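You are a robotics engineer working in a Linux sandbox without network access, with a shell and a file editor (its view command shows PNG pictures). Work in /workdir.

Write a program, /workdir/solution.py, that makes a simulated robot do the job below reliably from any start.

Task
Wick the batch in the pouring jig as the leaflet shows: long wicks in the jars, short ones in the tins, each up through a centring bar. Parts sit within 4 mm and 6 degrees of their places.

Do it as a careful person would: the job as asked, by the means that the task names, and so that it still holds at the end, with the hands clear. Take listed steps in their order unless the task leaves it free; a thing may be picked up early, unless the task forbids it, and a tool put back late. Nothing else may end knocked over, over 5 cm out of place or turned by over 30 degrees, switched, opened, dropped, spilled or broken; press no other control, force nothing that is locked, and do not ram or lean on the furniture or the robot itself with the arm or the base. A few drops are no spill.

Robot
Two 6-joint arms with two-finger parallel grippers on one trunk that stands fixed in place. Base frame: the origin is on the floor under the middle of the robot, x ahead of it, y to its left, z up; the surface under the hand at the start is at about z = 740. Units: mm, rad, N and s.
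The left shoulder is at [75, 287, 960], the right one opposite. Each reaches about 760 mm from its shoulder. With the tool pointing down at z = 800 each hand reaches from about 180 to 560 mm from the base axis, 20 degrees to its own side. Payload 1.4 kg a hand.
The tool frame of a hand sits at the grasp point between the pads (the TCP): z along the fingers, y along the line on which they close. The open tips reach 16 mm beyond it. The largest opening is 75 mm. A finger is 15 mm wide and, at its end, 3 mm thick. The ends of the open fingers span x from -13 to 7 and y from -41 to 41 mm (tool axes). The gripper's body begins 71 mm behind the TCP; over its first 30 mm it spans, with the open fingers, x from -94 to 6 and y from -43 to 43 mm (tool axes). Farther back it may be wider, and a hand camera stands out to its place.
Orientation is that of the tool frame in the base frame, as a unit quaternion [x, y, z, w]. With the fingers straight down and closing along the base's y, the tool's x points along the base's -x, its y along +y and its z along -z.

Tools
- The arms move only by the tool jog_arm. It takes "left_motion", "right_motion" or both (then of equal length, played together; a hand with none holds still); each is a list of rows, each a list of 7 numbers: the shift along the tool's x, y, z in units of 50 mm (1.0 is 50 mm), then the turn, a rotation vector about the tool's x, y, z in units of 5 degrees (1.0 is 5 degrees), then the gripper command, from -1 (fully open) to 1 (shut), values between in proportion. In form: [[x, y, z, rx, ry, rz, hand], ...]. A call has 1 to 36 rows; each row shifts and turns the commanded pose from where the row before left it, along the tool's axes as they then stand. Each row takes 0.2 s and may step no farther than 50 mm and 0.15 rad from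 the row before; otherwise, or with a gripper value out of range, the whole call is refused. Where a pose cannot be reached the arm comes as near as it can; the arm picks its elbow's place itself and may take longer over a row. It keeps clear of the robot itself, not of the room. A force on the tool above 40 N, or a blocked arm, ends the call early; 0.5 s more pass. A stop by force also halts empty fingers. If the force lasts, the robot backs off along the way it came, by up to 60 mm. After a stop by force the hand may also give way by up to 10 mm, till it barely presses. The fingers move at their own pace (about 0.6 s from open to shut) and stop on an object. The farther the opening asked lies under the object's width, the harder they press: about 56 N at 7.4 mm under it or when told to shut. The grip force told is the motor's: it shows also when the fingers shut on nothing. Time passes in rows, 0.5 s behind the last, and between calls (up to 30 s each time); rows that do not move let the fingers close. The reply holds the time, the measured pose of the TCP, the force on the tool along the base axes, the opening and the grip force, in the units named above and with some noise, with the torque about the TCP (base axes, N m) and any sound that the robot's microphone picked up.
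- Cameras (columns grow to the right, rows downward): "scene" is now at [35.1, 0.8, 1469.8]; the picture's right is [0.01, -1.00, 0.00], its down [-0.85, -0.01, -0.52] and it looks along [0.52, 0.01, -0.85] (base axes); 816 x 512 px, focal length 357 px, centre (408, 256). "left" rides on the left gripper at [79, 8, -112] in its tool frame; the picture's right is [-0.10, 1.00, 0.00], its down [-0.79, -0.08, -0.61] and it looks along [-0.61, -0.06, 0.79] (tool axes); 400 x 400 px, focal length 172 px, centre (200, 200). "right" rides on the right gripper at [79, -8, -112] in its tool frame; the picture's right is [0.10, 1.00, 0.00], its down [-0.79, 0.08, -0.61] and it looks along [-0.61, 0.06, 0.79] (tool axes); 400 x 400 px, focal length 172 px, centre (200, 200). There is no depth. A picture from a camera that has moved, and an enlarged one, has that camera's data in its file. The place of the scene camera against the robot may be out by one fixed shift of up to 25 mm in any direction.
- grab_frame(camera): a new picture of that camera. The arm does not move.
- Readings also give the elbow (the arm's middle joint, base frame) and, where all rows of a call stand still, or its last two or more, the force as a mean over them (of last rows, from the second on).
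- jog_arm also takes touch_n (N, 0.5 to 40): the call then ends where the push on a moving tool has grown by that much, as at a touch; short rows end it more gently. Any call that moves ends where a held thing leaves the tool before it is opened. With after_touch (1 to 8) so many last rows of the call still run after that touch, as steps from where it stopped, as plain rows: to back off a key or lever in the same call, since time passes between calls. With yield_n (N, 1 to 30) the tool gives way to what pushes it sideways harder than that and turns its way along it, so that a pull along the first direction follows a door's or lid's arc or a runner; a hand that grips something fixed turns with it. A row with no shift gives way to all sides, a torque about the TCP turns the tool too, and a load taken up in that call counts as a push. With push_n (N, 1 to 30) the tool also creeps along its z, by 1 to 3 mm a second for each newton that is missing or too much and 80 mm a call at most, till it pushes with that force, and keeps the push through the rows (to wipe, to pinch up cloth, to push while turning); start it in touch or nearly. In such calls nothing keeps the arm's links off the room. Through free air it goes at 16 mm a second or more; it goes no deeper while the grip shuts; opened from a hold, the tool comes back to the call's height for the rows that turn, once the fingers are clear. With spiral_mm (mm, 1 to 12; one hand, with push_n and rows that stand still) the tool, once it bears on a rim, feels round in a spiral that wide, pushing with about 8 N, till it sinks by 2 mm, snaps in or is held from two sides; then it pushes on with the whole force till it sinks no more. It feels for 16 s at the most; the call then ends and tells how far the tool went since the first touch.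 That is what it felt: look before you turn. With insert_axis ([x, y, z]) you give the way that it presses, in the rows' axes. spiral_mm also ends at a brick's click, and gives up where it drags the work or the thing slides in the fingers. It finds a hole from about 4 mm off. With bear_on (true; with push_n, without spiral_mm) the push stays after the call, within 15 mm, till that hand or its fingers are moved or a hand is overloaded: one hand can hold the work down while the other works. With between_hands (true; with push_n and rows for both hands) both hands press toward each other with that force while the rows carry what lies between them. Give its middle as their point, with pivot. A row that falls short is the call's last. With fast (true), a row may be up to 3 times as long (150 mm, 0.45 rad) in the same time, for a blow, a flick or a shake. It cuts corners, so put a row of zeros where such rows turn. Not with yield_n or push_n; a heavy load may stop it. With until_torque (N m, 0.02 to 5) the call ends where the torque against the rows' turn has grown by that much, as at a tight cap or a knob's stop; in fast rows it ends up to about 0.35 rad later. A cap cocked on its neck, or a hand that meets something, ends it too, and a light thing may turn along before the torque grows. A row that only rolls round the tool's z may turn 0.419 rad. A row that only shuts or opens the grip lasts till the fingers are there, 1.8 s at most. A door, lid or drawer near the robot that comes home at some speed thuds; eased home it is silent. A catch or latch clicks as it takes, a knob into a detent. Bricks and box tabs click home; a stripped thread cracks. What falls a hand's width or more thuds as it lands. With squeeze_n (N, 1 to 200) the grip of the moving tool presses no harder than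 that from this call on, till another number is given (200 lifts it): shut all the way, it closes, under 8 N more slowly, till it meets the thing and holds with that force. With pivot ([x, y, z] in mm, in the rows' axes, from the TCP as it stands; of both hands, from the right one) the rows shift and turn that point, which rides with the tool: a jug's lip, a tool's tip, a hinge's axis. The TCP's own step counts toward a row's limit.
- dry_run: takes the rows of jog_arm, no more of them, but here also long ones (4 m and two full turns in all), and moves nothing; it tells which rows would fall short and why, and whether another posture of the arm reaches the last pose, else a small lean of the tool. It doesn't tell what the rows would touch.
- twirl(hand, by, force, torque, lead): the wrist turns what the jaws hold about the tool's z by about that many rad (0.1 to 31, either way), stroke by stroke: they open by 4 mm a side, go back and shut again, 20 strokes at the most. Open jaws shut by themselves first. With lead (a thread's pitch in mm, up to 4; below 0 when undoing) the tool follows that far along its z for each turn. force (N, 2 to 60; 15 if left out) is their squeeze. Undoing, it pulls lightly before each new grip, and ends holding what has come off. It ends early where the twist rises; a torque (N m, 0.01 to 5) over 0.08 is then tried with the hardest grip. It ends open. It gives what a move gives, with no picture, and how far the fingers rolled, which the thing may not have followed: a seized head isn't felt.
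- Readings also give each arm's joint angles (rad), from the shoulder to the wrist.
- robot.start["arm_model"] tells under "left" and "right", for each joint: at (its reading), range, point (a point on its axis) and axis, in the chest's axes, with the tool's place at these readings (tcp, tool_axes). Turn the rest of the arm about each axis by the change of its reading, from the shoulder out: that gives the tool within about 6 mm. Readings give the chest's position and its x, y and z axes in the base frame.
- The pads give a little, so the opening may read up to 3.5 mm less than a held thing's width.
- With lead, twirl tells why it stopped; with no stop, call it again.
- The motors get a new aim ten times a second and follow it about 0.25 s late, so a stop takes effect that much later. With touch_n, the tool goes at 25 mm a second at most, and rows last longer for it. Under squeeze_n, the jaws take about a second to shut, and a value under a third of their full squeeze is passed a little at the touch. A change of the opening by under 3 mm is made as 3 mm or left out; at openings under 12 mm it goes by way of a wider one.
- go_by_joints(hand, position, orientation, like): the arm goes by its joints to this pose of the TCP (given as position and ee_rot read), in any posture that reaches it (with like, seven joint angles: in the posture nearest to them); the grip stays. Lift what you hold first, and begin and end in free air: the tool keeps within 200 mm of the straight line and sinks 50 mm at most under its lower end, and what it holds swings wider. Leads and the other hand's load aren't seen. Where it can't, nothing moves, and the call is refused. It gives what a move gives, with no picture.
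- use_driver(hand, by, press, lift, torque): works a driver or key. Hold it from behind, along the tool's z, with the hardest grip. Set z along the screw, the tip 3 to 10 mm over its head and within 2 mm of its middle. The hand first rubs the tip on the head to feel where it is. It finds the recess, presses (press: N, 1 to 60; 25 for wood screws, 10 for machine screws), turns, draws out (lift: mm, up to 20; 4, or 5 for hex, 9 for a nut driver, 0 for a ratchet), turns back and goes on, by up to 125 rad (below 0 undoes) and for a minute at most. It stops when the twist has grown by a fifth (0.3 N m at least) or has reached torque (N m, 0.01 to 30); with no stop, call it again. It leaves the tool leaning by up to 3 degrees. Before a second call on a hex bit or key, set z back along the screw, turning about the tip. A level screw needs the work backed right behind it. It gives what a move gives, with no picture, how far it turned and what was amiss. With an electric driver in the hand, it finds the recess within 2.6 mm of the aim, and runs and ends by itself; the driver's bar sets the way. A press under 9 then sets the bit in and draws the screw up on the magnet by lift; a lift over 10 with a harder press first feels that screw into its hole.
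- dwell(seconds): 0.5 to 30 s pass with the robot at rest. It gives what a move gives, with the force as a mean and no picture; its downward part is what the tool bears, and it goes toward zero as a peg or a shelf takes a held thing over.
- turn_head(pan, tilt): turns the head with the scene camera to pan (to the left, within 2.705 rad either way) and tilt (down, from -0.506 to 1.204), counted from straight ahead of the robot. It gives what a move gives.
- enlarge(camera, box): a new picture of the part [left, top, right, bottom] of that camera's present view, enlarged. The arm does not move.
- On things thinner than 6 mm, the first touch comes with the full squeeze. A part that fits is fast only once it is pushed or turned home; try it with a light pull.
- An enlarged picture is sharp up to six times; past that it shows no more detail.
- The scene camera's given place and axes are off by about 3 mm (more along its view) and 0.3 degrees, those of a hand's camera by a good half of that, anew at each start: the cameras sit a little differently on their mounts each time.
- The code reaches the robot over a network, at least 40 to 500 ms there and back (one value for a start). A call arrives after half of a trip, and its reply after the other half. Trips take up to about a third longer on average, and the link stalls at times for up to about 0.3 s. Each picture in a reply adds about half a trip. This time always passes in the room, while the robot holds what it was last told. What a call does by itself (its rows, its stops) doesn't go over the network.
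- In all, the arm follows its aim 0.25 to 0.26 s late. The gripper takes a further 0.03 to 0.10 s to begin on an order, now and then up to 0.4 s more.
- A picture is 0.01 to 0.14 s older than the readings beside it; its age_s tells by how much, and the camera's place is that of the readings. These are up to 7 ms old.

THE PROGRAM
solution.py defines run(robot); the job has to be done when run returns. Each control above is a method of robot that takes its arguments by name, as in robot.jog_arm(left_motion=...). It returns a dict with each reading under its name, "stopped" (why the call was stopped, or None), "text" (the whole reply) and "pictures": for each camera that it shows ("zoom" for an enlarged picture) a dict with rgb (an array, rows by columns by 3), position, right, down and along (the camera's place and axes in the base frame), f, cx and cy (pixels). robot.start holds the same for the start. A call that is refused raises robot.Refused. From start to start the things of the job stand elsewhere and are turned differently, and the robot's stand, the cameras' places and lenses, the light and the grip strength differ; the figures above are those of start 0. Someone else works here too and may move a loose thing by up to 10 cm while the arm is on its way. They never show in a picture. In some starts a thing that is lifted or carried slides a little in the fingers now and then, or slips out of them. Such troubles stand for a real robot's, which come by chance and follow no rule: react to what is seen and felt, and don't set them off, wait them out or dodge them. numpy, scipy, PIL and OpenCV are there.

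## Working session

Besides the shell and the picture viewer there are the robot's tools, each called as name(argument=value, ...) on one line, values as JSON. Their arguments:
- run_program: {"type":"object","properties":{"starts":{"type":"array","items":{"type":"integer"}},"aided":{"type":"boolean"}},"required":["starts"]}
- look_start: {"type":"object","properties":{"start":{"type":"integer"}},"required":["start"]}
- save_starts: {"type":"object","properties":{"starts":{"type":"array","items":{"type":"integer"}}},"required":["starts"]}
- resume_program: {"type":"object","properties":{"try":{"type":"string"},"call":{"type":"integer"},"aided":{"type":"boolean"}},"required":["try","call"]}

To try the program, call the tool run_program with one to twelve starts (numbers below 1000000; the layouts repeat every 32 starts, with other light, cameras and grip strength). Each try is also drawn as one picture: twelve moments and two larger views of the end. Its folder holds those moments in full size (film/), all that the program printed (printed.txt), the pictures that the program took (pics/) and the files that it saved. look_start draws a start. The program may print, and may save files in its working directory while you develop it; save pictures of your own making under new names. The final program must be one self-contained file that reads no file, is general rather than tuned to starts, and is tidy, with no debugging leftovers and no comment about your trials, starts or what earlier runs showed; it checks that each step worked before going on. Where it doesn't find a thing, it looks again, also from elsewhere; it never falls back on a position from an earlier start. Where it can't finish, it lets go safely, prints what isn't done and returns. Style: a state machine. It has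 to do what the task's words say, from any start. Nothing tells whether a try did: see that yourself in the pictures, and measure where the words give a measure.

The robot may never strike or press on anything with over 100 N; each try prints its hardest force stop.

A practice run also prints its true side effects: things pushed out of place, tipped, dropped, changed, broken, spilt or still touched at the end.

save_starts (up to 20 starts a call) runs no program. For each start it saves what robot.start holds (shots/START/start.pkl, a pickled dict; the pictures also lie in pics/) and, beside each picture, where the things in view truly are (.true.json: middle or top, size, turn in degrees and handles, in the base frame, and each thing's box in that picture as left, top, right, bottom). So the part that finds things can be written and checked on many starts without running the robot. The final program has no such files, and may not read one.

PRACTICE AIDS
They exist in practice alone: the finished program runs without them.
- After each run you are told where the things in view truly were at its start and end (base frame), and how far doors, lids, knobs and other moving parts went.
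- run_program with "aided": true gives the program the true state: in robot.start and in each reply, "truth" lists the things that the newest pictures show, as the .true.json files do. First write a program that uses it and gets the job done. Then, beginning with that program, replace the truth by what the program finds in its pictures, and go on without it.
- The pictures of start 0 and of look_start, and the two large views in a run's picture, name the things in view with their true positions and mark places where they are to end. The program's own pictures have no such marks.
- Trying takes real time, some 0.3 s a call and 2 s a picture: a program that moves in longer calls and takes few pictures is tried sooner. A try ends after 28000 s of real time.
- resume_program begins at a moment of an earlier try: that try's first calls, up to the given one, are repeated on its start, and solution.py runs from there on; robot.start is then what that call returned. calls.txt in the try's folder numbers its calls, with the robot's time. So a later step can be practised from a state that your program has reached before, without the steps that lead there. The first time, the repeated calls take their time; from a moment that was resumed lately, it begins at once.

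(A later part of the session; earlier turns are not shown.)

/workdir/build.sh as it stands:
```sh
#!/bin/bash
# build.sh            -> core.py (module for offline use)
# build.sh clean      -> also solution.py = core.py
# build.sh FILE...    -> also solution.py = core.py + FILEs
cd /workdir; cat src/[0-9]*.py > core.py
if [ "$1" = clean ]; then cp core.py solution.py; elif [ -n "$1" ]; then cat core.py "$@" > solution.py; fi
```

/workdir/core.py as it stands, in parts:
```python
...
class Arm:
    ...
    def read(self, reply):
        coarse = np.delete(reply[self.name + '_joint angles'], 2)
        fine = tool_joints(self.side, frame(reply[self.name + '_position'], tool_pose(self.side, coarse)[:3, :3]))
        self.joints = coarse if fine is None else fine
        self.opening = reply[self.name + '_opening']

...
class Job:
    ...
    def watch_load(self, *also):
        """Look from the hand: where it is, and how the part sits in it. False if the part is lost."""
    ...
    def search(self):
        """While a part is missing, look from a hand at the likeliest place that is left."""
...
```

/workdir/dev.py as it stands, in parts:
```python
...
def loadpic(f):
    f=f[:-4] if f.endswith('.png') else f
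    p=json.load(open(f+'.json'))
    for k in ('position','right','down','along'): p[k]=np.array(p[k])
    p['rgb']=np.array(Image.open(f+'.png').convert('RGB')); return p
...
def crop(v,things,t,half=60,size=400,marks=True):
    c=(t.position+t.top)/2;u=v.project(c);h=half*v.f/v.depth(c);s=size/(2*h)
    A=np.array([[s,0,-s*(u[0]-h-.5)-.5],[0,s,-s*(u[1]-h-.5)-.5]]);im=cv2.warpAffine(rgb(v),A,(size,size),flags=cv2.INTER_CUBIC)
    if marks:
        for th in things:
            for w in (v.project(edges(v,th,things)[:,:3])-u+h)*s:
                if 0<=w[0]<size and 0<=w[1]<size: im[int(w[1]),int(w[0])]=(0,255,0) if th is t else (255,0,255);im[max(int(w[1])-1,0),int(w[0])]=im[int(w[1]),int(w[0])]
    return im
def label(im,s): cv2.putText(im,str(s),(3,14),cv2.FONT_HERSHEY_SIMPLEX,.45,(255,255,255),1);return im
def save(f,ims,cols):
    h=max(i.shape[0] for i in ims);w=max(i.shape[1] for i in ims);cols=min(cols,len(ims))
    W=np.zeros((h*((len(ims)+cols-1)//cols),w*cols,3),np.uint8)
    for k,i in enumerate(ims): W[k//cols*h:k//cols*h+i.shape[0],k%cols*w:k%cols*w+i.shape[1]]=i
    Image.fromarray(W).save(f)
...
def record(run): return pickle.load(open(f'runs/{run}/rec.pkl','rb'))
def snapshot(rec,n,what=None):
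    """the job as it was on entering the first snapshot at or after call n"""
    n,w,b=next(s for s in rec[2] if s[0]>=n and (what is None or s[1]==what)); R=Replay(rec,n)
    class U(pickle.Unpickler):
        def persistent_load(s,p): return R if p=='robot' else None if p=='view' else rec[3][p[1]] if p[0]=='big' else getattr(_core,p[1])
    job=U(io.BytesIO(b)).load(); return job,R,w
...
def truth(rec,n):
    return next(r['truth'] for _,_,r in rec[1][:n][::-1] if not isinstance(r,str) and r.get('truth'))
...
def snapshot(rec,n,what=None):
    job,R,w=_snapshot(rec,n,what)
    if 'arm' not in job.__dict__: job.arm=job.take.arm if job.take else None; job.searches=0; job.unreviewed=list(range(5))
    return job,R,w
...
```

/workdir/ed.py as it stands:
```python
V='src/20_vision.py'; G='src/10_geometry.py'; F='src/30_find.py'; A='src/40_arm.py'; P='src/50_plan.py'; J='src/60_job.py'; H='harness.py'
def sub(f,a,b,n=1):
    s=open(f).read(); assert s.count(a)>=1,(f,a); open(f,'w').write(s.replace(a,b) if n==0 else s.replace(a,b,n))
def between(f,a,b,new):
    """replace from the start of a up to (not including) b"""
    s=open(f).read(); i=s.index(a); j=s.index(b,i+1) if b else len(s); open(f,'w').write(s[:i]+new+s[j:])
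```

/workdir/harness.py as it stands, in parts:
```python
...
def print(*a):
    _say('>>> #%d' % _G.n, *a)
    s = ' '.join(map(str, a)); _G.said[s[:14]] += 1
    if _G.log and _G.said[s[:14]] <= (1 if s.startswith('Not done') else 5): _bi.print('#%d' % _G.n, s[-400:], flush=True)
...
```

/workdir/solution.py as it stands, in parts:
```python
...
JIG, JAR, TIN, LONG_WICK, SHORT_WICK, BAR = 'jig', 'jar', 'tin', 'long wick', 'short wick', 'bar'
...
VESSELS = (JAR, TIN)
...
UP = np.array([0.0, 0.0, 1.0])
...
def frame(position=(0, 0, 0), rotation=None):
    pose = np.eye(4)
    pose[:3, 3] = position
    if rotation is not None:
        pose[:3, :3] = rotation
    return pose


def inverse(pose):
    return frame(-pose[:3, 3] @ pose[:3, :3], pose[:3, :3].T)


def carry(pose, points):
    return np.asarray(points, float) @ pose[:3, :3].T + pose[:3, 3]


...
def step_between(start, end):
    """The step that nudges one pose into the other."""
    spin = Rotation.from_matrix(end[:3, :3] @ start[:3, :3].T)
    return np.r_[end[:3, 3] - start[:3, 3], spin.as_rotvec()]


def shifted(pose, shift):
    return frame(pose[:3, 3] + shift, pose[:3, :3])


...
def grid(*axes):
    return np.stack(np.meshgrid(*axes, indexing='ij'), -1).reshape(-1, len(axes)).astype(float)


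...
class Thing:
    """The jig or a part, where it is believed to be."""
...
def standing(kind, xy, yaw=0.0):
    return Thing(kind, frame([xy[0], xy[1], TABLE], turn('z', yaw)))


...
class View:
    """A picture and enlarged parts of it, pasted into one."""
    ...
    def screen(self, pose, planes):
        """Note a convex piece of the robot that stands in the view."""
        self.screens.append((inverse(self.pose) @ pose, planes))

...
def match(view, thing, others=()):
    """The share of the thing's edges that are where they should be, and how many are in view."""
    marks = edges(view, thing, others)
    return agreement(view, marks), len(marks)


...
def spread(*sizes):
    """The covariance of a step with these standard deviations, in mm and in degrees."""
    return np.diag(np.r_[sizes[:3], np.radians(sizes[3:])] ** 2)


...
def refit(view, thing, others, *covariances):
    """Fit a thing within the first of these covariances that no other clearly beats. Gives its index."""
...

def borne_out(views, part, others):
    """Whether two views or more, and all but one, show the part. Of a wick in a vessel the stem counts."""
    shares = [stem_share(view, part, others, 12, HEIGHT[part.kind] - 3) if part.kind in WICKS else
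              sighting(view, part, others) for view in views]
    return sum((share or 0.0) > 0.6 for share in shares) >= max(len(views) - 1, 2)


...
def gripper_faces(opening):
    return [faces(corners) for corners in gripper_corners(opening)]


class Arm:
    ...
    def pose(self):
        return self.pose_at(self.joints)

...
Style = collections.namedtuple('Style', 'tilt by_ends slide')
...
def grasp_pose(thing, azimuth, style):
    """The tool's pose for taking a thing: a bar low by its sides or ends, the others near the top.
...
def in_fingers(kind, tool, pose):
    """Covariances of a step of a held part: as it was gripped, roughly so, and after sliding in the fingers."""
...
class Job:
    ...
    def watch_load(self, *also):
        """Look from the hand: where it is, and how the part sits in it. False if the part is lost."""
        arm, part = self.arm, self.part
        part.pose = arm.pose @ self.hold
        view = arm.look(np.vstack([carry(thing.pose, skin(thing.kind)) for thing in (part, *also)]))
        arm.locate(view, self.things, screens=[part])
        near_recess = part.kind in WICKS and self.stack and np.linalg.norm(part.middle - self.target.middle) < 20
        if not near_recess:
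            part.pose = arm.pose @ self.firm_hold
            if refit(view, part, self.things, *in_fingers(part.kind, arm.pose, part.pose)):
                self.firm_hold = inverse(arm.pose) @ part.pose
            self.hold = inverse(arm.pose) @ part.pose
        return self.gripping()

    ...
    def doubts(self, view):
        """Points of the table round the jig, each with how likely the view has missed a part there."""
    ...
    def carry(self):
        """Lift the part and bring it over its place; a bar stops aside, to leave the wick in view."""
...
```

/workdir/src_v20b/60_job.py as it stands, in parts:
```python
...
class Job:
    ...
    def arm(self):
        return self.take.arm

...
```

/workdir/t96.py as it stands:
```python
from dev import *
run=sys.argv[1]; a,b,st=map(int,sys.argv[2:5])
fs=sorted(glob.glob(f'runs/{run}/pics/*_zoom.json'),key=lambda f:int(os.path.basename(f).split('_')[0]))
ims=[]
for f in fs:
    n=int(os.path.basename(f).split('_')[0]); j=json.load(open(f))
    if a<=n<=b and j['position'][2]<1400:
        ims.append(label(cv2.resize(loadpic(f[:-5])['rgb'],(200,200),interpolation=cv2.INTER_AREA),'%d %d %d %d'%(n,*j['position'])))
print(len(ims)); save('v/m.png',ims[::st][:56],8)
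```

View /workdir/v/m.png

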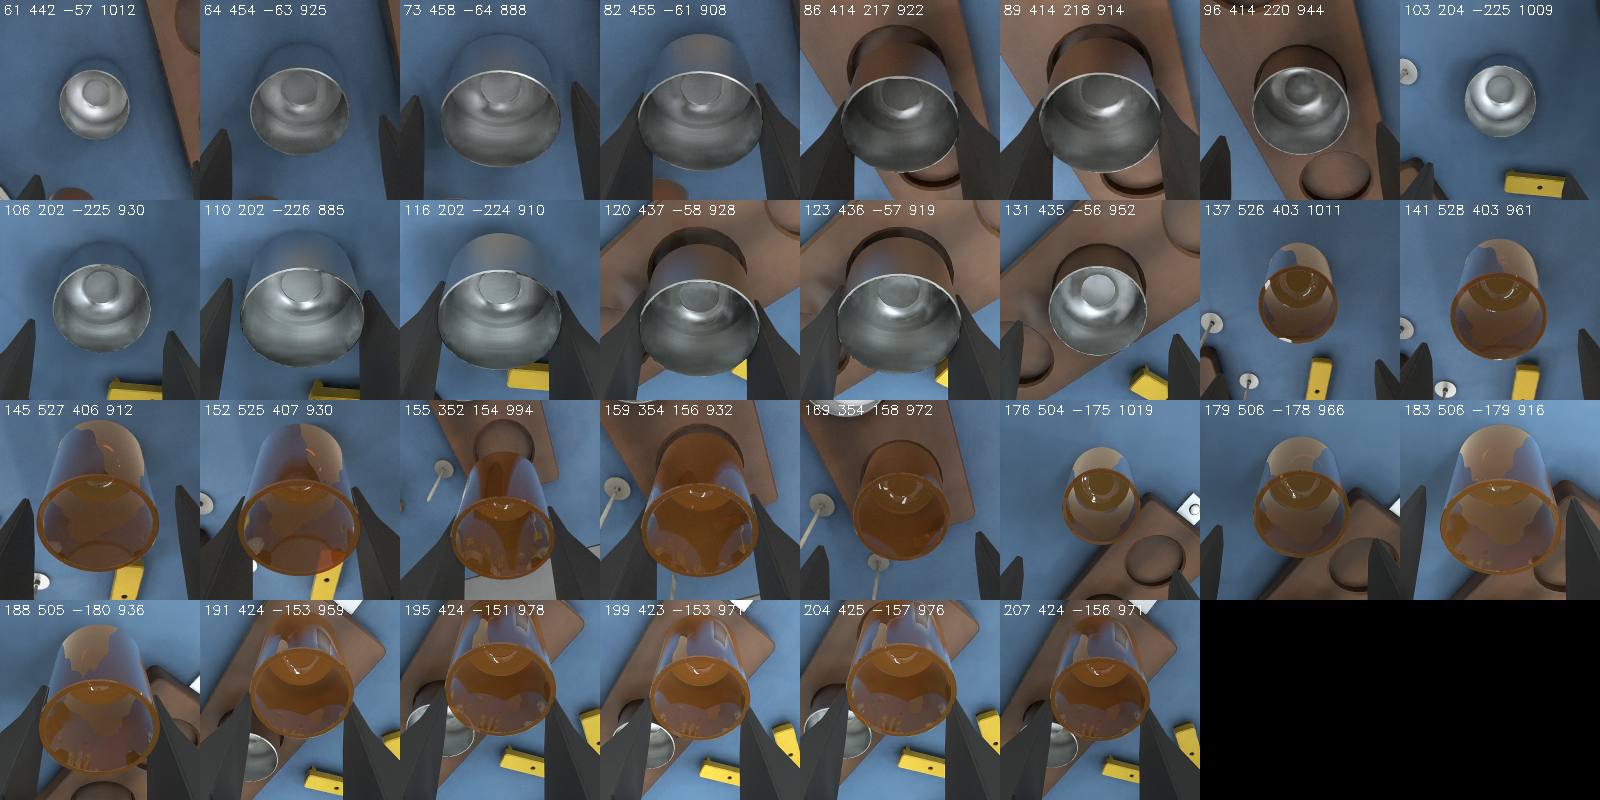

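```bash
cd /workdir && export OMP_NUM_THREADS=1 OPENBLAS_NUM_THREADS=1 && python t96.py 031_start238 188 330 1; sed -n 186,260p runs/031_start238/calls.txt | awk '{printf "%s:%s ",$1,substr($4,1,4)}'; echo; sed -n 60,195p src/10_geometry.py
```

```text
18
186:enla 187:jog_ 188:jog_ 189:grab 190:enla 191:jog_ 192:grab 193:enla 194:jog_ 195:grab 196:enla 197:jog_ 198:jog_ 199:jog_ 200:jog_ 201:jog_ 202:jog_ 203:jog_ 204:jog_ 205:jog_ 206:jog_ 207:jog_ 208:jog_ 209:jog_ 210:jog_ 211:jog_ 212:grab 213:enla 214:jog_ 215:jog_ 216:jog_ 217:jog_ 218:jog_ 219:jog_ 220:jog_ 221:jog_ 222:jog_ 223:jog_ 224:jog_ 225:jog_ 226:jog_ 227:jog_ 228:jog_ 229:jog_ 230:jog_ 231:grab 232:enla 233:jog_ 234:jog_ 235:jog_ 236:jog_ 237:jog_ 238:jog_ 239:jog_ 240:jog_ 241:jog_ 242:jog_ 243:jog_ 244:jog_ 245:jog_ 246:jog_ 247:jog_ 248:jog_ 249:grab 250:enla 251:jog_ 252:jog_ 253:jog_ 254:jog_ 255:jog_ 256:jog_ 257:jog_ 258:jog_ 259:jog_ 260:jog_ 
    return frame(-pose[:3, 3] @ pose[:3, :3], pose[:3, :3].T)


def carry(pose, points):
    return np.asarray(points, float) @ pose[:3, :3].T + pose[:3, 3]


def nudge(pose, step):
    """The pose shifted by step[:3] and turned about its own origin by step[3:]."""
    spin = cv2.Rodrigues(np.asarray(step[3:], float))[0]
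    return frame(pose[:3, 3] + step[:3], spin @ pose[:3, :3])


def step_between(start, end):
    """The step that nudges one pose into the other."""
    spin = Rotation.from_matrix(end[:3, :3] @ start[:3, :3].T)
    return np.r_[end[:3, 3] - start[:3, 3], spin.as_rotvec()]


def shifted(pose, shift):
    return frame(pose[:3, 3] + shift, pose[:3, :3])


def raised(pose, height):
    """The pose, lifted to this height if it is lower."""
    return shifted(pose, max(height - pose[2, 3], 0) * UP)


def swing(start, end):
    """The least rotation that takes one unit vector to the other."""
    axis = np.cross(start, end)
    return cv2.Rodrigues(unit(axis) * np.arctan2(np.linalg.norm(axis), start @ end))[0]


def lean(pose):
    return np.arccos(np.clip(pose[2, 2], -1, 1))


def heading(pose):
    return np.arctan2(pose[1, 0], pose[0, 0])


def wrap(angle, period=2 * np.pi):
    return (angle + period / 2) % period - period / 2


def unit(vectors):
    return vectors / (np.linalg.norm(vectors, axis=-1, keepdims=True) + 1e-12)


def grid(*axes):
    return np.stack(np.meshgrid(*axes, indexing='ij'), -1).reshape(-1, len(axes)).astype(float)


def compass(count):
    """Level unit vectors, evenly spread."""
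    angle = (np.arange(count) + 0.5) * 2 * np.pi / count
    return np.stack([np.cos(angle), np.sin(angle), np.zeros(count)], 1)


def faces(corners):
    """The planes (normal, offset) of the convex solid round these corners."""
    return np.unique(ConvexHull(corners).equations.round(4), axis=0)


def blocked(eye, points, planes):
    """Which points a convex solid hides from the eye."""
    at_eye = planes[:, :3] @ eye + planes[:, 3]
    slope = (points - eye) @ planes[:, :3].T
    cut = -at_eye / np.where(np.abs(slope) < 1e-9, 1e-9, slope)
    enter = np.where(slope < 0, cut, 0.0).max(1)
    leave = np.where(slope >= 0, cut, 1.0).min(1)
    return enter < leave


@functools.lru_cache(None)
def solid(kind):
    """A convex stand-in for the thing, for what it hides."""
    top = HEIGHT[kind]
    if kind in HALF:
        (x, y), bottom = HALF[kind], LUG if kind == BAR else 0.0
        return faces(grid([-x - 0.5, x + 0.5], [-y - 0.5, y + 0.5], [bottom, top - 0.1]))
    rim = compass(16) * (GIRTH[kind] + 1.0)
    return faces(np.vstack([rim, rim + top * UP]))


class Thing:
    """The jig or a part, where it is believed to be."""

    def __init__(self, kind, pose):
        self.kind, self.pose, self.pinched = kind, pose, False

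    def hides(self, eye, points, hollow=True):
        """Which points the thing hides from the eye. Vessels and pockets can be looked into."""
        back, top = inverse(self.pose), HEIGHT[self.kind]
        eye, points = carry(back, eye), carry(back, points)
        hidden = blocked(eye, points, solid(self.kind))
        if hollow and self.kind in (JIG, *VESSELS) and eye[2] > top:
            mouth = eye + (points - eye) * (eye[2] - top) / np.maximum(eye[2] - points[:, 2:], 1)
            middle = np.round(points / PITCH) * [0, PITCH * (self.kind == JIG), 0]
            hidden &= np.max([np.hypot(*(at - middle)[:, :2].T) for at in (mouth, points)], 0) > VESSEL_RADIUS - 4
        return hidden

    @property
    def position(self):
        return self.pose[:3, 3]

    @property
    def top(self):
        return carry(self.pose, HEIGHT[self.kind] * UP)

    @property
    def middle(self):
        return (self.position + self.top) / 2

    @property
    def toppled(self):
        return self.pose[2, 2] < 0.5

    @property
    def bearing(self):
        """The direction in which the top lies from the foot."""
        return np.arctan2(self.pose[1, 2], self.pose[0, 2])


def standing(kind, xy, yaw=0.0):
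    return Thing(kind, frame([xy[0], xy[1], TABLE], turn('z', yaw)))


def lying(kind, xy, bearing):
    """A vessel or a wick on its side, with its middle over this place."""
    dip = np.arcsin((FOOT[kind] - GIRTH[kind]) / HEIGHT[kind])
    axes = turn('z', bearing) @ turn('y', np.pi / 2 + dip)
    return Thing(kind, frame(np.r_[xy[:2] - HEIGHT[kind] / 2 * axes[:2, 2], TABLE + FOOT[kind]], axes))
```

View /workdir/v/m.png

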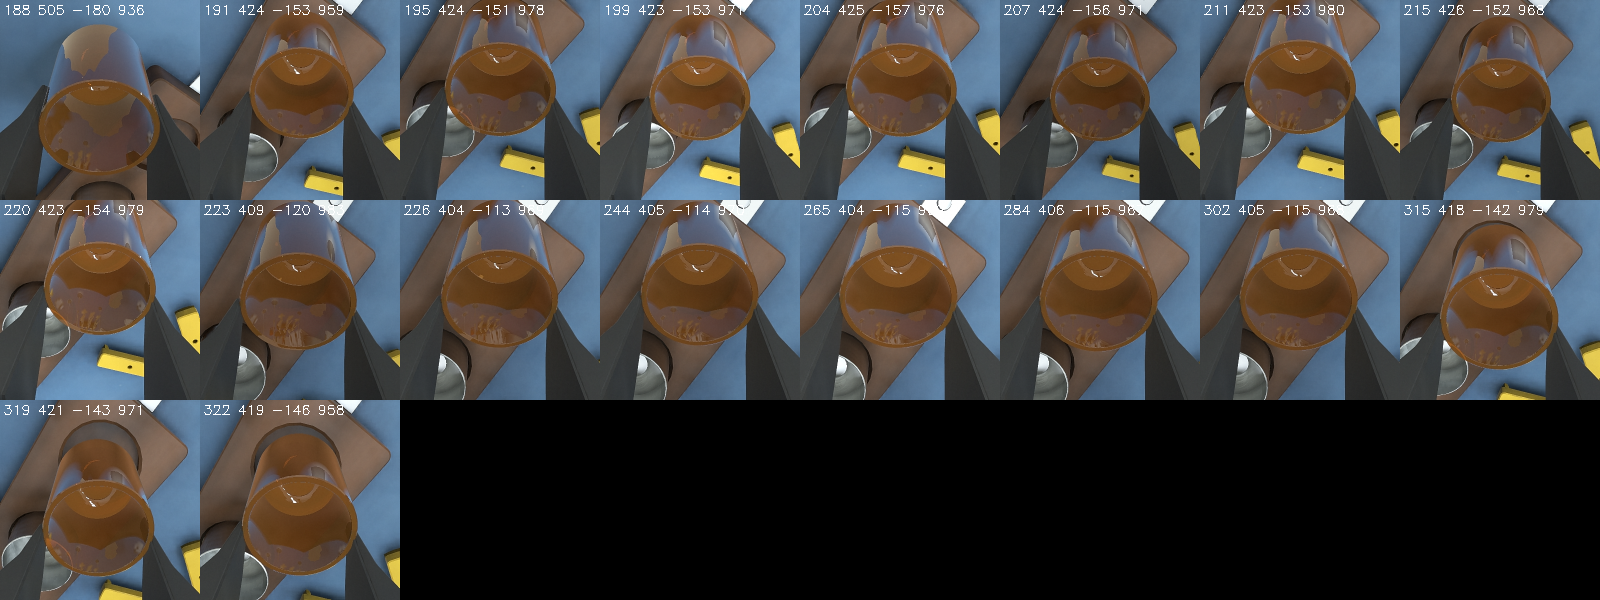

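```bash
cd /workdir && export OMP_NUM_THREADS=1 OPENBLAS_NUM_THREADS=1 && ./build.sh && cp solution_v28.py solution.py && cat > t97.py <<'E'
from dev import *
d='runs/031_start238/pics/'
mount=frame([79,-8,-112],np.array([[0.10,1.0,0],[-0.79,0.08,-0.61],[-0.61,0.06,0.79]]).T); mount[:3,:3]=Rotation.from_matrix(mount[:3,:3]).as_matrix()
def view(n):
    w=[f for f in glob.glob(d+'%03d_*.png'%(n-1))][0]
    v=View([loadpic(w),loadpic(d+'%03d_zoom'%n)]); tool=v.pose@inverse(mount)
    for planes in gripper_faces(53)[:5]: v.screen(tool,planes-[0,0,0,1.2])
    return v,tool
v,tool=view(188)
best=None
for tilt in (-24,-12,0,12):
    p=standing(JAR,[0,0]); hold=inverse(grasp_pose(p,0,Style(np.radians(tilt),False,0)))@p.pose
    p.pose=tool@hold; refit(v,p,[],spread(3,3,3,3,3,3)); m=match(v,p)[0]
    if best is None or m>best[0]: best=(m,inverse(tool)@p.pose,tilt)
print(best[0],best[2]); hold=best[1]; ims=[]
for n in (191,195,199,204,207,211,215,220,223,226,244,315,319):
    v,tool=view(n); row=[]
    for extra in (0,1,2):
        p=Thing(JAR,tool@hold); C=in_fingers(JAR,tool,p.pose)
        if extra==1: C=(*C,C[2]+spread(0,0,13,0,0,0))
        if extra==2: C=(*C,2*C[2]+spread(0,0,13,0,0,0))
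        s=p.pose; t0=time.time(); k=refit(v,p,[],*C); st=step_between(s,p.pose)
        row.append('k%d m%.2f dz%5.1f rot%4.1f'%(k,match(v,p)[0],(p.top-carry(s,68*UP))[2],np.degrees(np.linalg.norm(st[3:]))))
        if extra!=1: ims.append(label(crop(v,[p],p,55,200),'%d %d'%(n,extra)))
    print(n,' | '.join(row))
save('v/m.png',ims,8)
E
python t97.py
```

```text
0.9140625 0
191 k0 m0.40 dz  0.1 rot 0.4 | k0 m0.42 dz  0.1 rot 0.5 | k3 m0.75 dz-24.5 rot 4.1
195 k0 m0.35 dz  0.0 rot 0.3 | k0 m0.35 dz -0.0 rot 0.3 | k3 m0.87 dz-22.1 rot 3.0
199 k0 m0.37 dz -0.1 rot 0.6 | k0 m0.36 dz -0.1 rot 0.5 | k3 m0.78 dz-22.5 rot 2.0
204 k0 m0.32 dz -0.2 rot 1.5 | k0 m0.32 dz -0.2 rot 1.5 | k3 m0.74 dz-24.5 rot 0.7
207 k0 m0.33 dz  0.0 rot 0.7 | k2 m0.45 dz -6.2 rot 2.1 | k0 m0.32 dz  0.0 rot 0.7
211 k0 m0.31 dz -0.1 rot 0.8 | k0 m0.32 dz -0.1 rot 0.8 | k3 m0.86 dz-21.1 rot 3.4
215 k0 m0.34 dz  0.0 rot 0.8 | k0 m0.34 dz  0.0 rot 0.8 | k3 m0.67 dz-24.7 rot 1.3
220 k0 m0.35 dz -0.1 rot 0.8 | k0 m0.35 dz -0.1 rot 0.8 | k3 m0.81 dz-21.7 rot 3.6
223 k0 m0.33 dz -0.1 rot 1.0 | k0 m0.33 dz -0.1 rot 1.0 | k0 m0.33 dz -0.1 rot 1.0
226 k0 m0.26 dz  0.0 rot 0.6 | k0 m0.26 dz  0.0 rot 0.6 | k0 m0.26 dz  0.0 rot 0.6
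244 k0 m0.31 dz  0.0 rot 1.6 | k0 m0.31 dz  0.0 rot 1.6 | k3 m0.67 dz-20.2 rot 5.2
315 k0 m0.44 dz -0.1 rot 0.6 | k0 m0.42 dz -0.1 rot 0.6 | k3 m0.73 dz-22.1 rot 4.8
319 k0 m0.36 dz -0.1 rot 0.2 | k0 m0.36 dz -0.1 rot 0.2 | k0 m0.36 dz -0.1 rot 0.2
```

View /workdir/v/m.png

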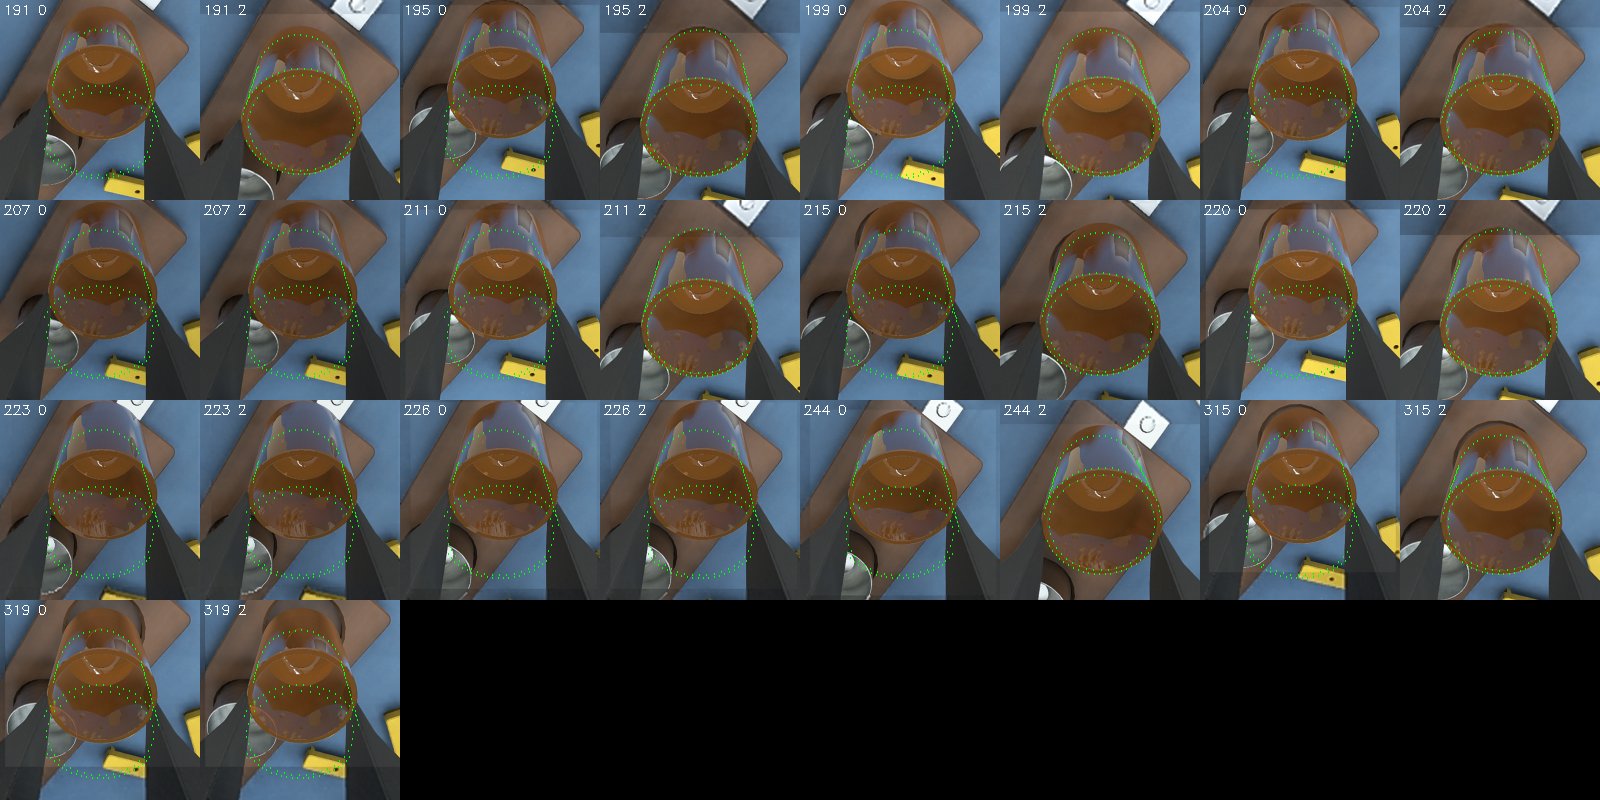

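```bash
cd /workdir && cat > t98.py <<'E'
import glob,re,collections,numpy as np
N=collections.Counter(); bad=[]
for d in sorted(glob.glob('runs/02[2-9]_*')+glob.glob('runs/030_*')):
    try: L=open(d+'/log.txt').read().splitlines()
    except OSError: continue
    kind=None; first=None
    for l in L:
        m=re.search(r'CHOOSE (.*?) at',l)
        if m: kind=m[1]; first=None
        m=re.search(r'#(\d+) load True s=([\d.]+|None).*hold \[(.*?)\].*true-est \[(.*?)\]',l)
        if m:
            N[kind]+=1; e=np.array(m[4].split(),float); h=np.array(m[3].split(),float); first=h if first is None else first
            s=0 if m[2]=='None' else float(m[2])
            if np.linalg.norm(h-first)>6 or (s<0.6 and 'wick' not in kind): bad.append((d[5:],m[1],kind,s,round(np.linalg.norm(h-first),1),e))
print(N); seen=set()
for b in bad:
    if (b[0],b[2],round(b[4]/4),b[3]<0.6) in seen: continue
    seen.add((b[0],b[2],round(b[4]/4),b[3]<0.6)); print(*b)
E
python t98.py | head -70
```

```text
Counter({'bar': 1778, 'long wick': 1127, 'jar': 773, 'short wick': 707, 'tin': 549})
022_start37 122 jar 0.84 6.5 [ 0.4  0.9 -0.5]
023_start105 357 jar 0.84 6.0 [-0.2  0.6  0.3]
023_start106 196 jar 0.92 7.2 [-0.2  0.  -0. ]
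026_start119 185 jar 0 0.0 [-2.   0.4 -0. ]
028_start208 569 bar 0.59 0.5 [-0.2 -1.1  0.6]
030_start236 224 jar 0.5 2.4 [ 1.3  1.9 -5. ]
030_start236 243 jar 0.49 1.9 [ 0.6  2.7 -5.4]
030_start236 779 bar 0.59 0.1 [-0.3  2.7  1.9]
```

```bash
cd /workdir && export OMP_NUM_THREADS=1 OPENBLAS_NUM_THREADS=1 && cat > e78.py <<'E'
from ed import *
sub(F,'''def borne_out(''','''def find_slid(view, part, others, covariance):
    """Seek a held vessel lower in the fingers if it doesn't show where it was. True if it is found there."""
    if part.kind not in VESSELS or match(view, part, others)[0] > 0.6:
        return False
    slid = [Thing(part.kind, shifted(part.pose, -drop * UP)) for drop in (7, 14, 21, 28)]
    for thing in slid:
        refit(view, thing, others, covariance)
    best = max(slid, key=lambda thing: match(view, thing, others)[0])
    found = match(view, best, others)[0] > 0.68
    part.pose = best.pose if found else part.pose
    return found


def borne_out(''')
sub(J,'''            if refit(view, part, self.things, *in_fingers(part.kind, arm.pose, part.pose)):
                self.firm_hold''','''            doubts = in_fingers(part.kind, arm.pose, part.pose)
            moved = refit(view, part, self.things, *doubts)
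            if find_slid(view, part, self.things, doubts[-1]) or moved:
                self.firm_hold''')
E
python e78.py && ./build.sh && cp solution_v28.py solution.py && python - <<'E'
s=open('t97.py').read()
s=s[:s.index("    for extra in")]+'''    p=Thing(JAR,tool@hold); C=in_fingers(JAR,tool,p.pose); s=p.pose; refit(v,p,[],*C); f=find_slid(v,p,[],C[-1]); st=step_between(s,p.pose)
    h=inverse(tool)@p.pose
    print(n,f,'m%.2f dz%5.1f rot%4.1f'%(match(v,p)[0],(p.top-carry(s,68*UP))[2],np.degrees(np.linalg.norm(st[3:]))),h[:3,3]); ims.append(label(crop(v,[p],p,55,260),n))
save('v/m.png',ims,6)
'''
open('t97b.py','w').write(s)
E
python t97b.py; sed -n '/#21[0-9] /,/#26[0-9] /p' runs/030_start236/log.txt | cut -c1-210 | head -24
```

```text
0.9140625 0
191 False m0.40 dz  0.1 rot 0.4 [-0.41  0.3  55.68]
195 False m0.35 dz  0.0 rot 0.3 [-0.72  0.01 55.75]
199 True m0.69 dz-25.7 rot 3.1 [ 4.15  3.9  81.56]
204 True m0.76 dz-22.0 rot 3.1 [10.05 -1.8  77.73]
207 True m0.75 dz-24.1 rot 0.4 [ 6.13 -0.27 79.98]
211 True m0.70 dz-25.5 rot 2.6 [ 6.7   0.64 81.36]
215 False m0.34 dz  0.0 rot 0.8 [-0.18  0.48 55.74]
220 True m0.75 dz-21.6 rot 3.7 [10.83 -0.91 77.38]
223 False m0.33 dz -0.1 rot 1.0 [ 0.4  -0.84 55.88]
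226 False m0.26 dz  0.0 rot 0.6 [-0.41 -1.28 55.8 ]
244 False m0.31 dz  0.0 rot 1.6 [ 1.84 -1.13 55.99]
315 True m0.68 dz-23.2 rot 4.2 [-0.06 -0.44 79.25]
319 False m0.36 dz -0.1 rot 0.2 [-0.59 -0.71 55.84]
  #217 settle True n=8 from [ 1.6 -1.   3.5] to [ 0.6  0.5  1.6  0.6 -0.1 -0.3]
  #221 load True s=0.84 loc [-0.1 -0.8 -1.4 -0.3 -0.1  0.1] | hold [12.6 -0.3 -7.7] axis [-42.    1.2  39. ] open 52.8 true-est [1.  1.2 0.2] tilt 92/91.9
  #224 load True s=0.5 loc FAILED | hold [14.9  0.2 -7.2] axis [-42.   -0.4  38.9] open 52.4 true-est [ 1.3  1.9 -5. ] tilt 95/90.4
  #225 glide [-1.2 -2.1 -0.5 -0.3  0.3  0.1] F [-0.7  0.4  1. ]
  #227 load True s=0.51 loc [-0.3  0.4  0.3 -0.1  0.  -0. ] | hold [14.7  0.2 -6.9] axis [-42.7  -0.   38.2] open 52.4 true-est [-0.4  2.9 -5. ] tilt 95/89.4
  #239 settle True n=12 from [-1.9 -0.8  3.7] to [ 0.7  1.   2.3  0.9 -0.4  0. ]
  #240 glide [ 2.9  4.5  7.9  1.2 -0.5 -0. ] F [-2.2 -2.5  1.1]
  #241 glide [ 1.3  0.4  1.2  0.2 -0.3 -0.2] F [ 1.5  1.5 -2.6]
  #243 load True s=0.49 loc [ 0.1 -0.3 -0.5  0.  -0.   0. ] | hold [14.4  0.2 -7.5] axis [-42.    0.4  38.9] open 52.4 true-est [ 0.6  2.7 -5.4] tilt 95/91.0
  #252 settle True n=9 from [1.  0.4 5. ] to [ 0.9  1.1  1.7  0.1 -0.7  0.6]
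  #253 glide [ 0.5  3.8  6.3  1.2 -0.3  0.1] F [-1.5 -1.9  3.1]
  #254 glide [-0.2  0.2 -0.2  0.  -0.3 -0.1] F [ 0.8  0.4 -3.2]
  #256 load True s=0.48 loc [ 0.4 -0.3 -0.3 -0.  -0.   0. ] | hold [14.3  0.4 -7.5] axis [-42.4   0.4  38.5] open 52.4 true-est [ 1.5  2.7 -5.6] tilt 93/89.6
  #264 settle True n=8 from [-0.1  0.4  3.4] to [-1.1 -0.5  2.1  0.9 -0.3  0.2]
```

View /workdir/v/m.png

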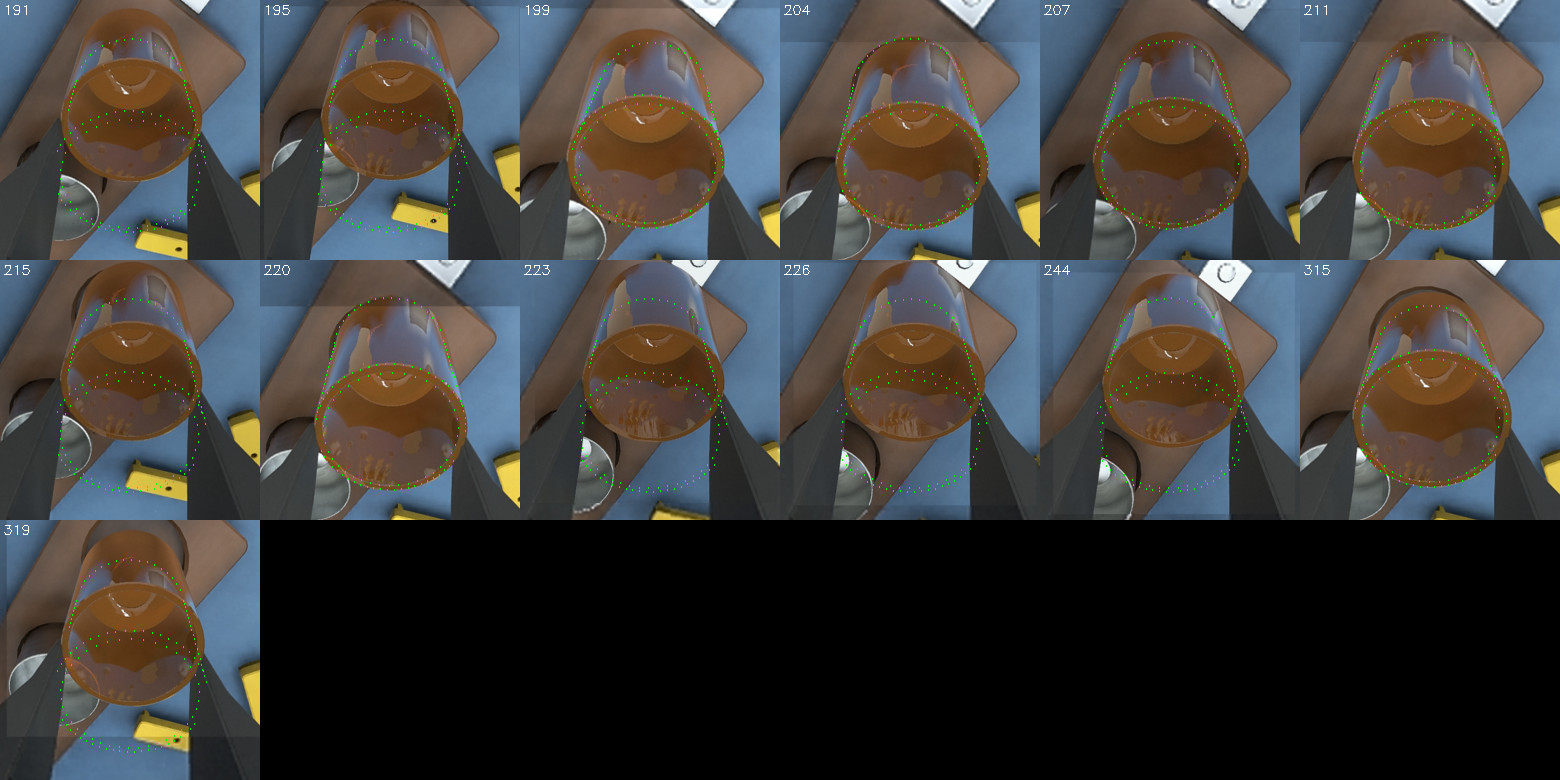

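```bash
cd /workdir && export OMP_NUM_THREADS=1 OPENBLAS_NUM_THREADS=1 && cat > e79.py <<'E'
from ed import *
between(F,'def find_slid(','def borne_out(','''def find_slid(view, part, others, tool, covariance):
    """Seek a held vessel all over the pads if it doesn't show where it was. True if it is found."""
    if part.kind not in VESSELS or match(view, part, others)[0] > 0.6:
        return False
    slides = grid([-12, 0, 12], [0], [0, 10, 20]) @ tool[:3, :3].T
    slid = [Thing(part.kind, shifted(part.pose, slide)) for slide in slides]
    for thing, _ in itertools.product(slid, range(2)):
        refit(view, thing, others, 2 * covariance)
    best = max(slid, key=lambda thing: match(view, thing, others)[0])
    found = match(view, best, others)[0] > 0.7
    part.pose = best.pose if found else part.pose
    return found


''')
sub(J,"find_slid(view, part, self.things, doubts[-1])","find_slid(view, part, self.things, arm.pose, doubts[-1])")
E
python e79.py && ./build.sh && cp solution_v28.py solution.py && sed -i 's/find_slid(v,p,\[\],C\[-1\])/find_slid(v,p,[],tool,C[-1])/; s/,h\[:3,3\]);/,h[:3,3],h[:3,2]*57.3);/' t97b.py && time python t97b.py
```

```text
0.9140625 0
191 True m0.94 dz-21.4 rot 0.5 [ 7.59 -0.77 77.48] [ -0.11   0.57 -57.3 ]
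195 True m0.94 dz-20.7 rot 3.9 [12.23 -0.2  76.48] [ -4.     0.   -57.16]
199 True m0.93 dz-20.7 rot 3.2 [11.41  0.02 76.69] [ -3.28  -0.23 -57.21]
204 True m0.91 dz-20.8 rot 3.4 [11.68 -0.01 76.5 ] [ -3.52  -0.17 -57.19]
207 True m0.87 dz-21.6 rot 3.5 [11.05  0.74 77.37] [ -3.48  -0.69 -57.19]
211 True m0.90 dz-20.5 rot 3.3 [11.44  0.21 76.47] [ -3.42  -0.31 -57.2 ]
215 True m0.92 dz-20.6 rot 3.3 [11.44  0.12 76.41] [ -3.36  -0.33 -57.2 ]
220 True m0.87 dz-20.3 rot 4.2 [12.34 -0.17 76.05] [ -4.31  -0.01 -57.14]
223 True m0.85 dz-18.6 rot 4.3 [11.96  0.14 76.7 ] [ -4.36  -0.19 -57.13]
226 True m0.81 dz-17.8 rot 4.0 [11.73  0.34 76.42] [ -4.03  -0.41 -57.16]
244 True m0.94 dz-16.8 rot 0.7 [ 7.22 -1.13 75.99] [ -0.02   0.83 -57.29]
315 True m0.91 dz-18.0 rot 1.4 [ 8.85 -1.26 74.44] [ -1.17   0.91 -57.28]
319 True m0.92 dz-18.6 rot 0.3 [ 7.69 -0.84 74.53] [ -0.08   0.4  -57.3 ]
real	0m7.538s
user	0m7.616s
sys	0m0.124s
```

View /workdir/v/m.png

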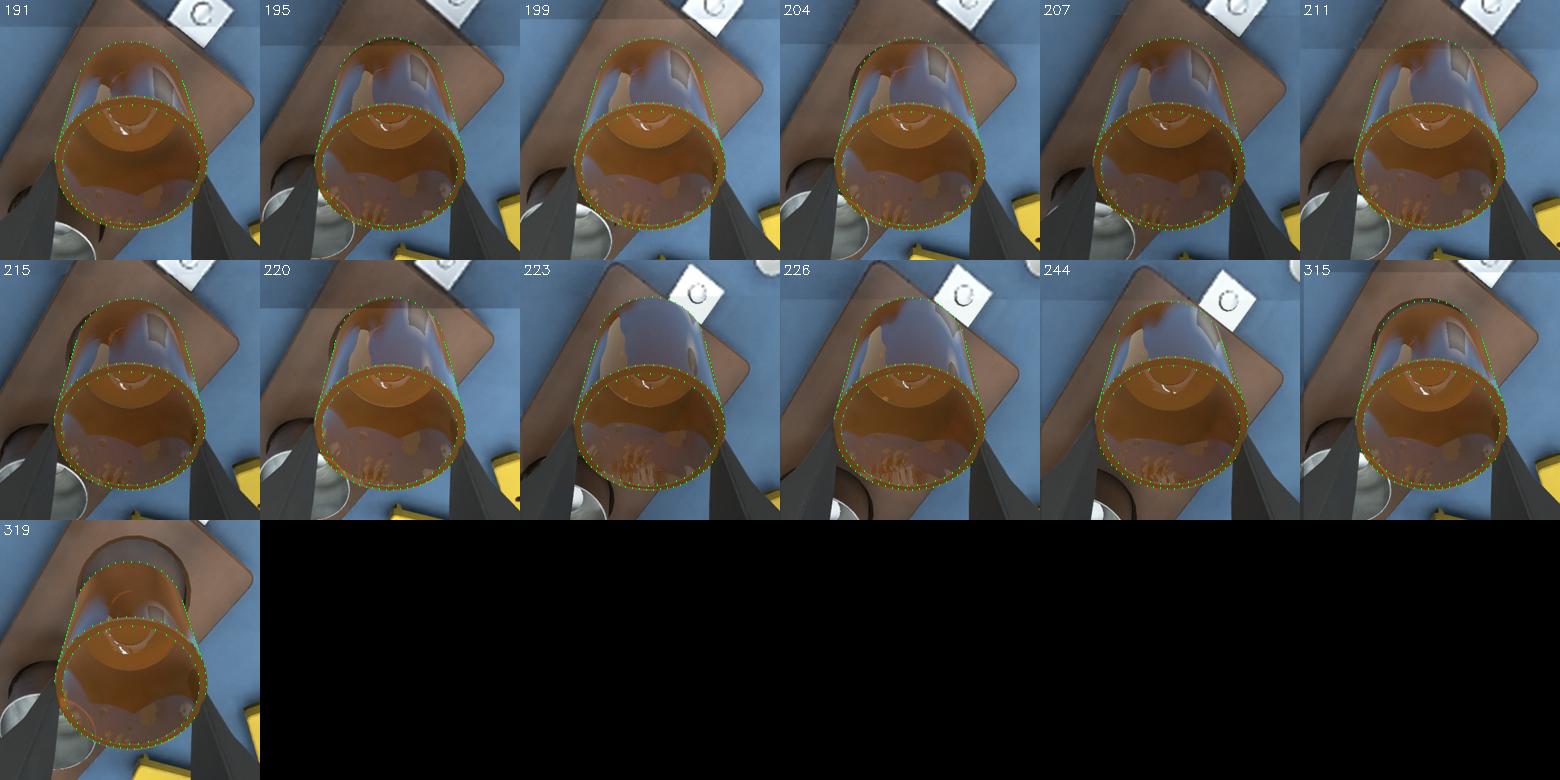

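```bash
cd /workdir && export OMP_NUM_THREADS=1 OPENBLAS_NUM_THREADS=1 && cat inject2.py; cat > t99.py <<'E'
from dev import *
import core
rec=record('030_start236'); s=[s for s in rec[2] if s[0]<221 and s[1]=='carry'][-1]
job,R,_=snapshot(rec,s[0],'carry')
for k in [k for k in range(s[0],260) if rec[1][k][0]=='grab_frame']:
    arm=job.arm; arm.read(next(l[2] for l in rec[1][:k][::-1] if l[0] in('jog_arm','go_by_joints') and not isinstance(l[2],str))); R.n=k
    job.watch_load(job.target); p=job.part
    T=[t for t in truth(rec,k+2) if t['name']=='amber jar']; T=min(T,key=lambda t:np.linalg.norm(np.array(t['centre'])-p.middle))
    print(k+2,'m %.2f'%match(arm.view,p,job.things)[0],job.hold[:3,3],np.array(T['centre'])-p.middle)
E
python t99.py; python t96.py 031_start239 150 330 1
```

```text
# ---------------- development only: staged mishaps, to exercise the recoveries ----------------
class _I: plan = None; rng = None
def _plan(job):
    if _I.plan is None:
        seed = int(abs(job.robot.start['left_position'][0]) * 10 + abs(job.robot.start['right_position'][1]) * 1000)
        _I.rng = np.random.default_rng(seed); r = _I.rng
        _I.plan = dict(topple={JAR: int(r.integers(3))}, aside={}, jig={})
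        print('PLAN', _I.plan)
    return _I.plan
def _due(job, what):
    p = _plan(job)[what]; k = job.part.kind
    if k not in p: return False
    p[k] -= 1
    return p[k] == -1
_carry0, _set0 = Job.carry, Job.set_down
def _carry(job):
    if job.tries == 0 and not job.part.toppled and _due(job, 'topple'):
        arm, part = job.arm, job.part; up = shifted(arm.pose, 25 * UP); obs = job.obstacles(); ways = []
        angle = np.radians({JAR: _I.rng.uniform(40, 75), TIN: 80}.get(part.kind, 60)); load = faces(carry(job.hold, skin(part.kind)))
        for axis in compass(12):
            for lift in (25, 45, 65):
                g = nudge(shifted(up, lift * UP), np.r_[0, 0, 0, angle * axis])
                if arm.leeway(g) > 0.05 and arm.leeway(nudge(up, np.r_[0, 0, 0, angle / 2 * axis])) > 0.05:
                    gap = min(obs.gap(nudge(shifted(up, lift * UP), np.r_[0, 0, 0, s * angle * axis]), 75, load) for s in (0.5, 1))
                    if gap > 4: ways.append((min(gap, 12) - lift / 8 + 12 * _I.rng.random(), lift, g))
        if ways:
            _, lift, g = max(ways, key=lambda w: w[0]); top = shifted(up, lift * UP)
            arm.glide(top, 10); arm.glide(g, 20); arm.work_fingers(job.take.opening); arm.glide(shifted(g, 50 * UP), 20); arm.glide(shifted(top, 50 * UP), 20)
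            print('STAGED drop', part.kind, lift)
            return job.setback('staged')
        _I.plan['topple'][part.kind] = 0
    return _carry0(job)
def _set(job):
    global SEAT_AIMS
    if job.pocket is not None and _due(job, 'jig'):
        off = _I.rng.uniform(6, 30); way = job.jig.pose[:3, :3] @ compass(12)[_I.rng.choice([0, 1, 4, 5, 6, 7, 10, 11])]
        g = shifted(job.put_now(job.entry() + 30), off * way)
        if job.arm.leeway(g) > 0.03:
            job.arm.glide(shifted(job.arm.pose, (g[2, 3] - job.arm.pose[2, 3]) * UP), 10); job.arm.glide(g, 10); job.arm.work_fingers(job.take.opening); job.arm.glide(shifted(g, 30 * UP), 20)
            print('STAGED on jig', round(off))
            return job.setback('staged')
    if job.pocket is not None and _due(job, 'aside'):
        keep = job.target; job.target = Thing(keep.kind, shifted(keep.pose, 5.5 * compass(12)[_I.rng.integers(12)])); print('STAGED aside', job.part.kind)
        try: return _set0(job)
        finally: job.target = keep if job.pocket is not None else job.target
    return _set0(job)
Job.carry, Job.set_down = _carry, _set
221 m 0.84 [12.59 -0.28 -7.68] [-4.5   1.84  0.24]
224 m 0.82 [14.32  0.1  -4.93] [-4.56  0.74 -3.95]
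227 m 0.79 [14.33  0.09 -5.16] [-6.14  2.25 -2.4 ]
243 m 0.82 [14.41  0.1  -5.03] [-5.51  1.94 -2.85]
256 m 0.89 [14.4   0.11 -5.07] [-4.7   1.93 -1.85]
32
```

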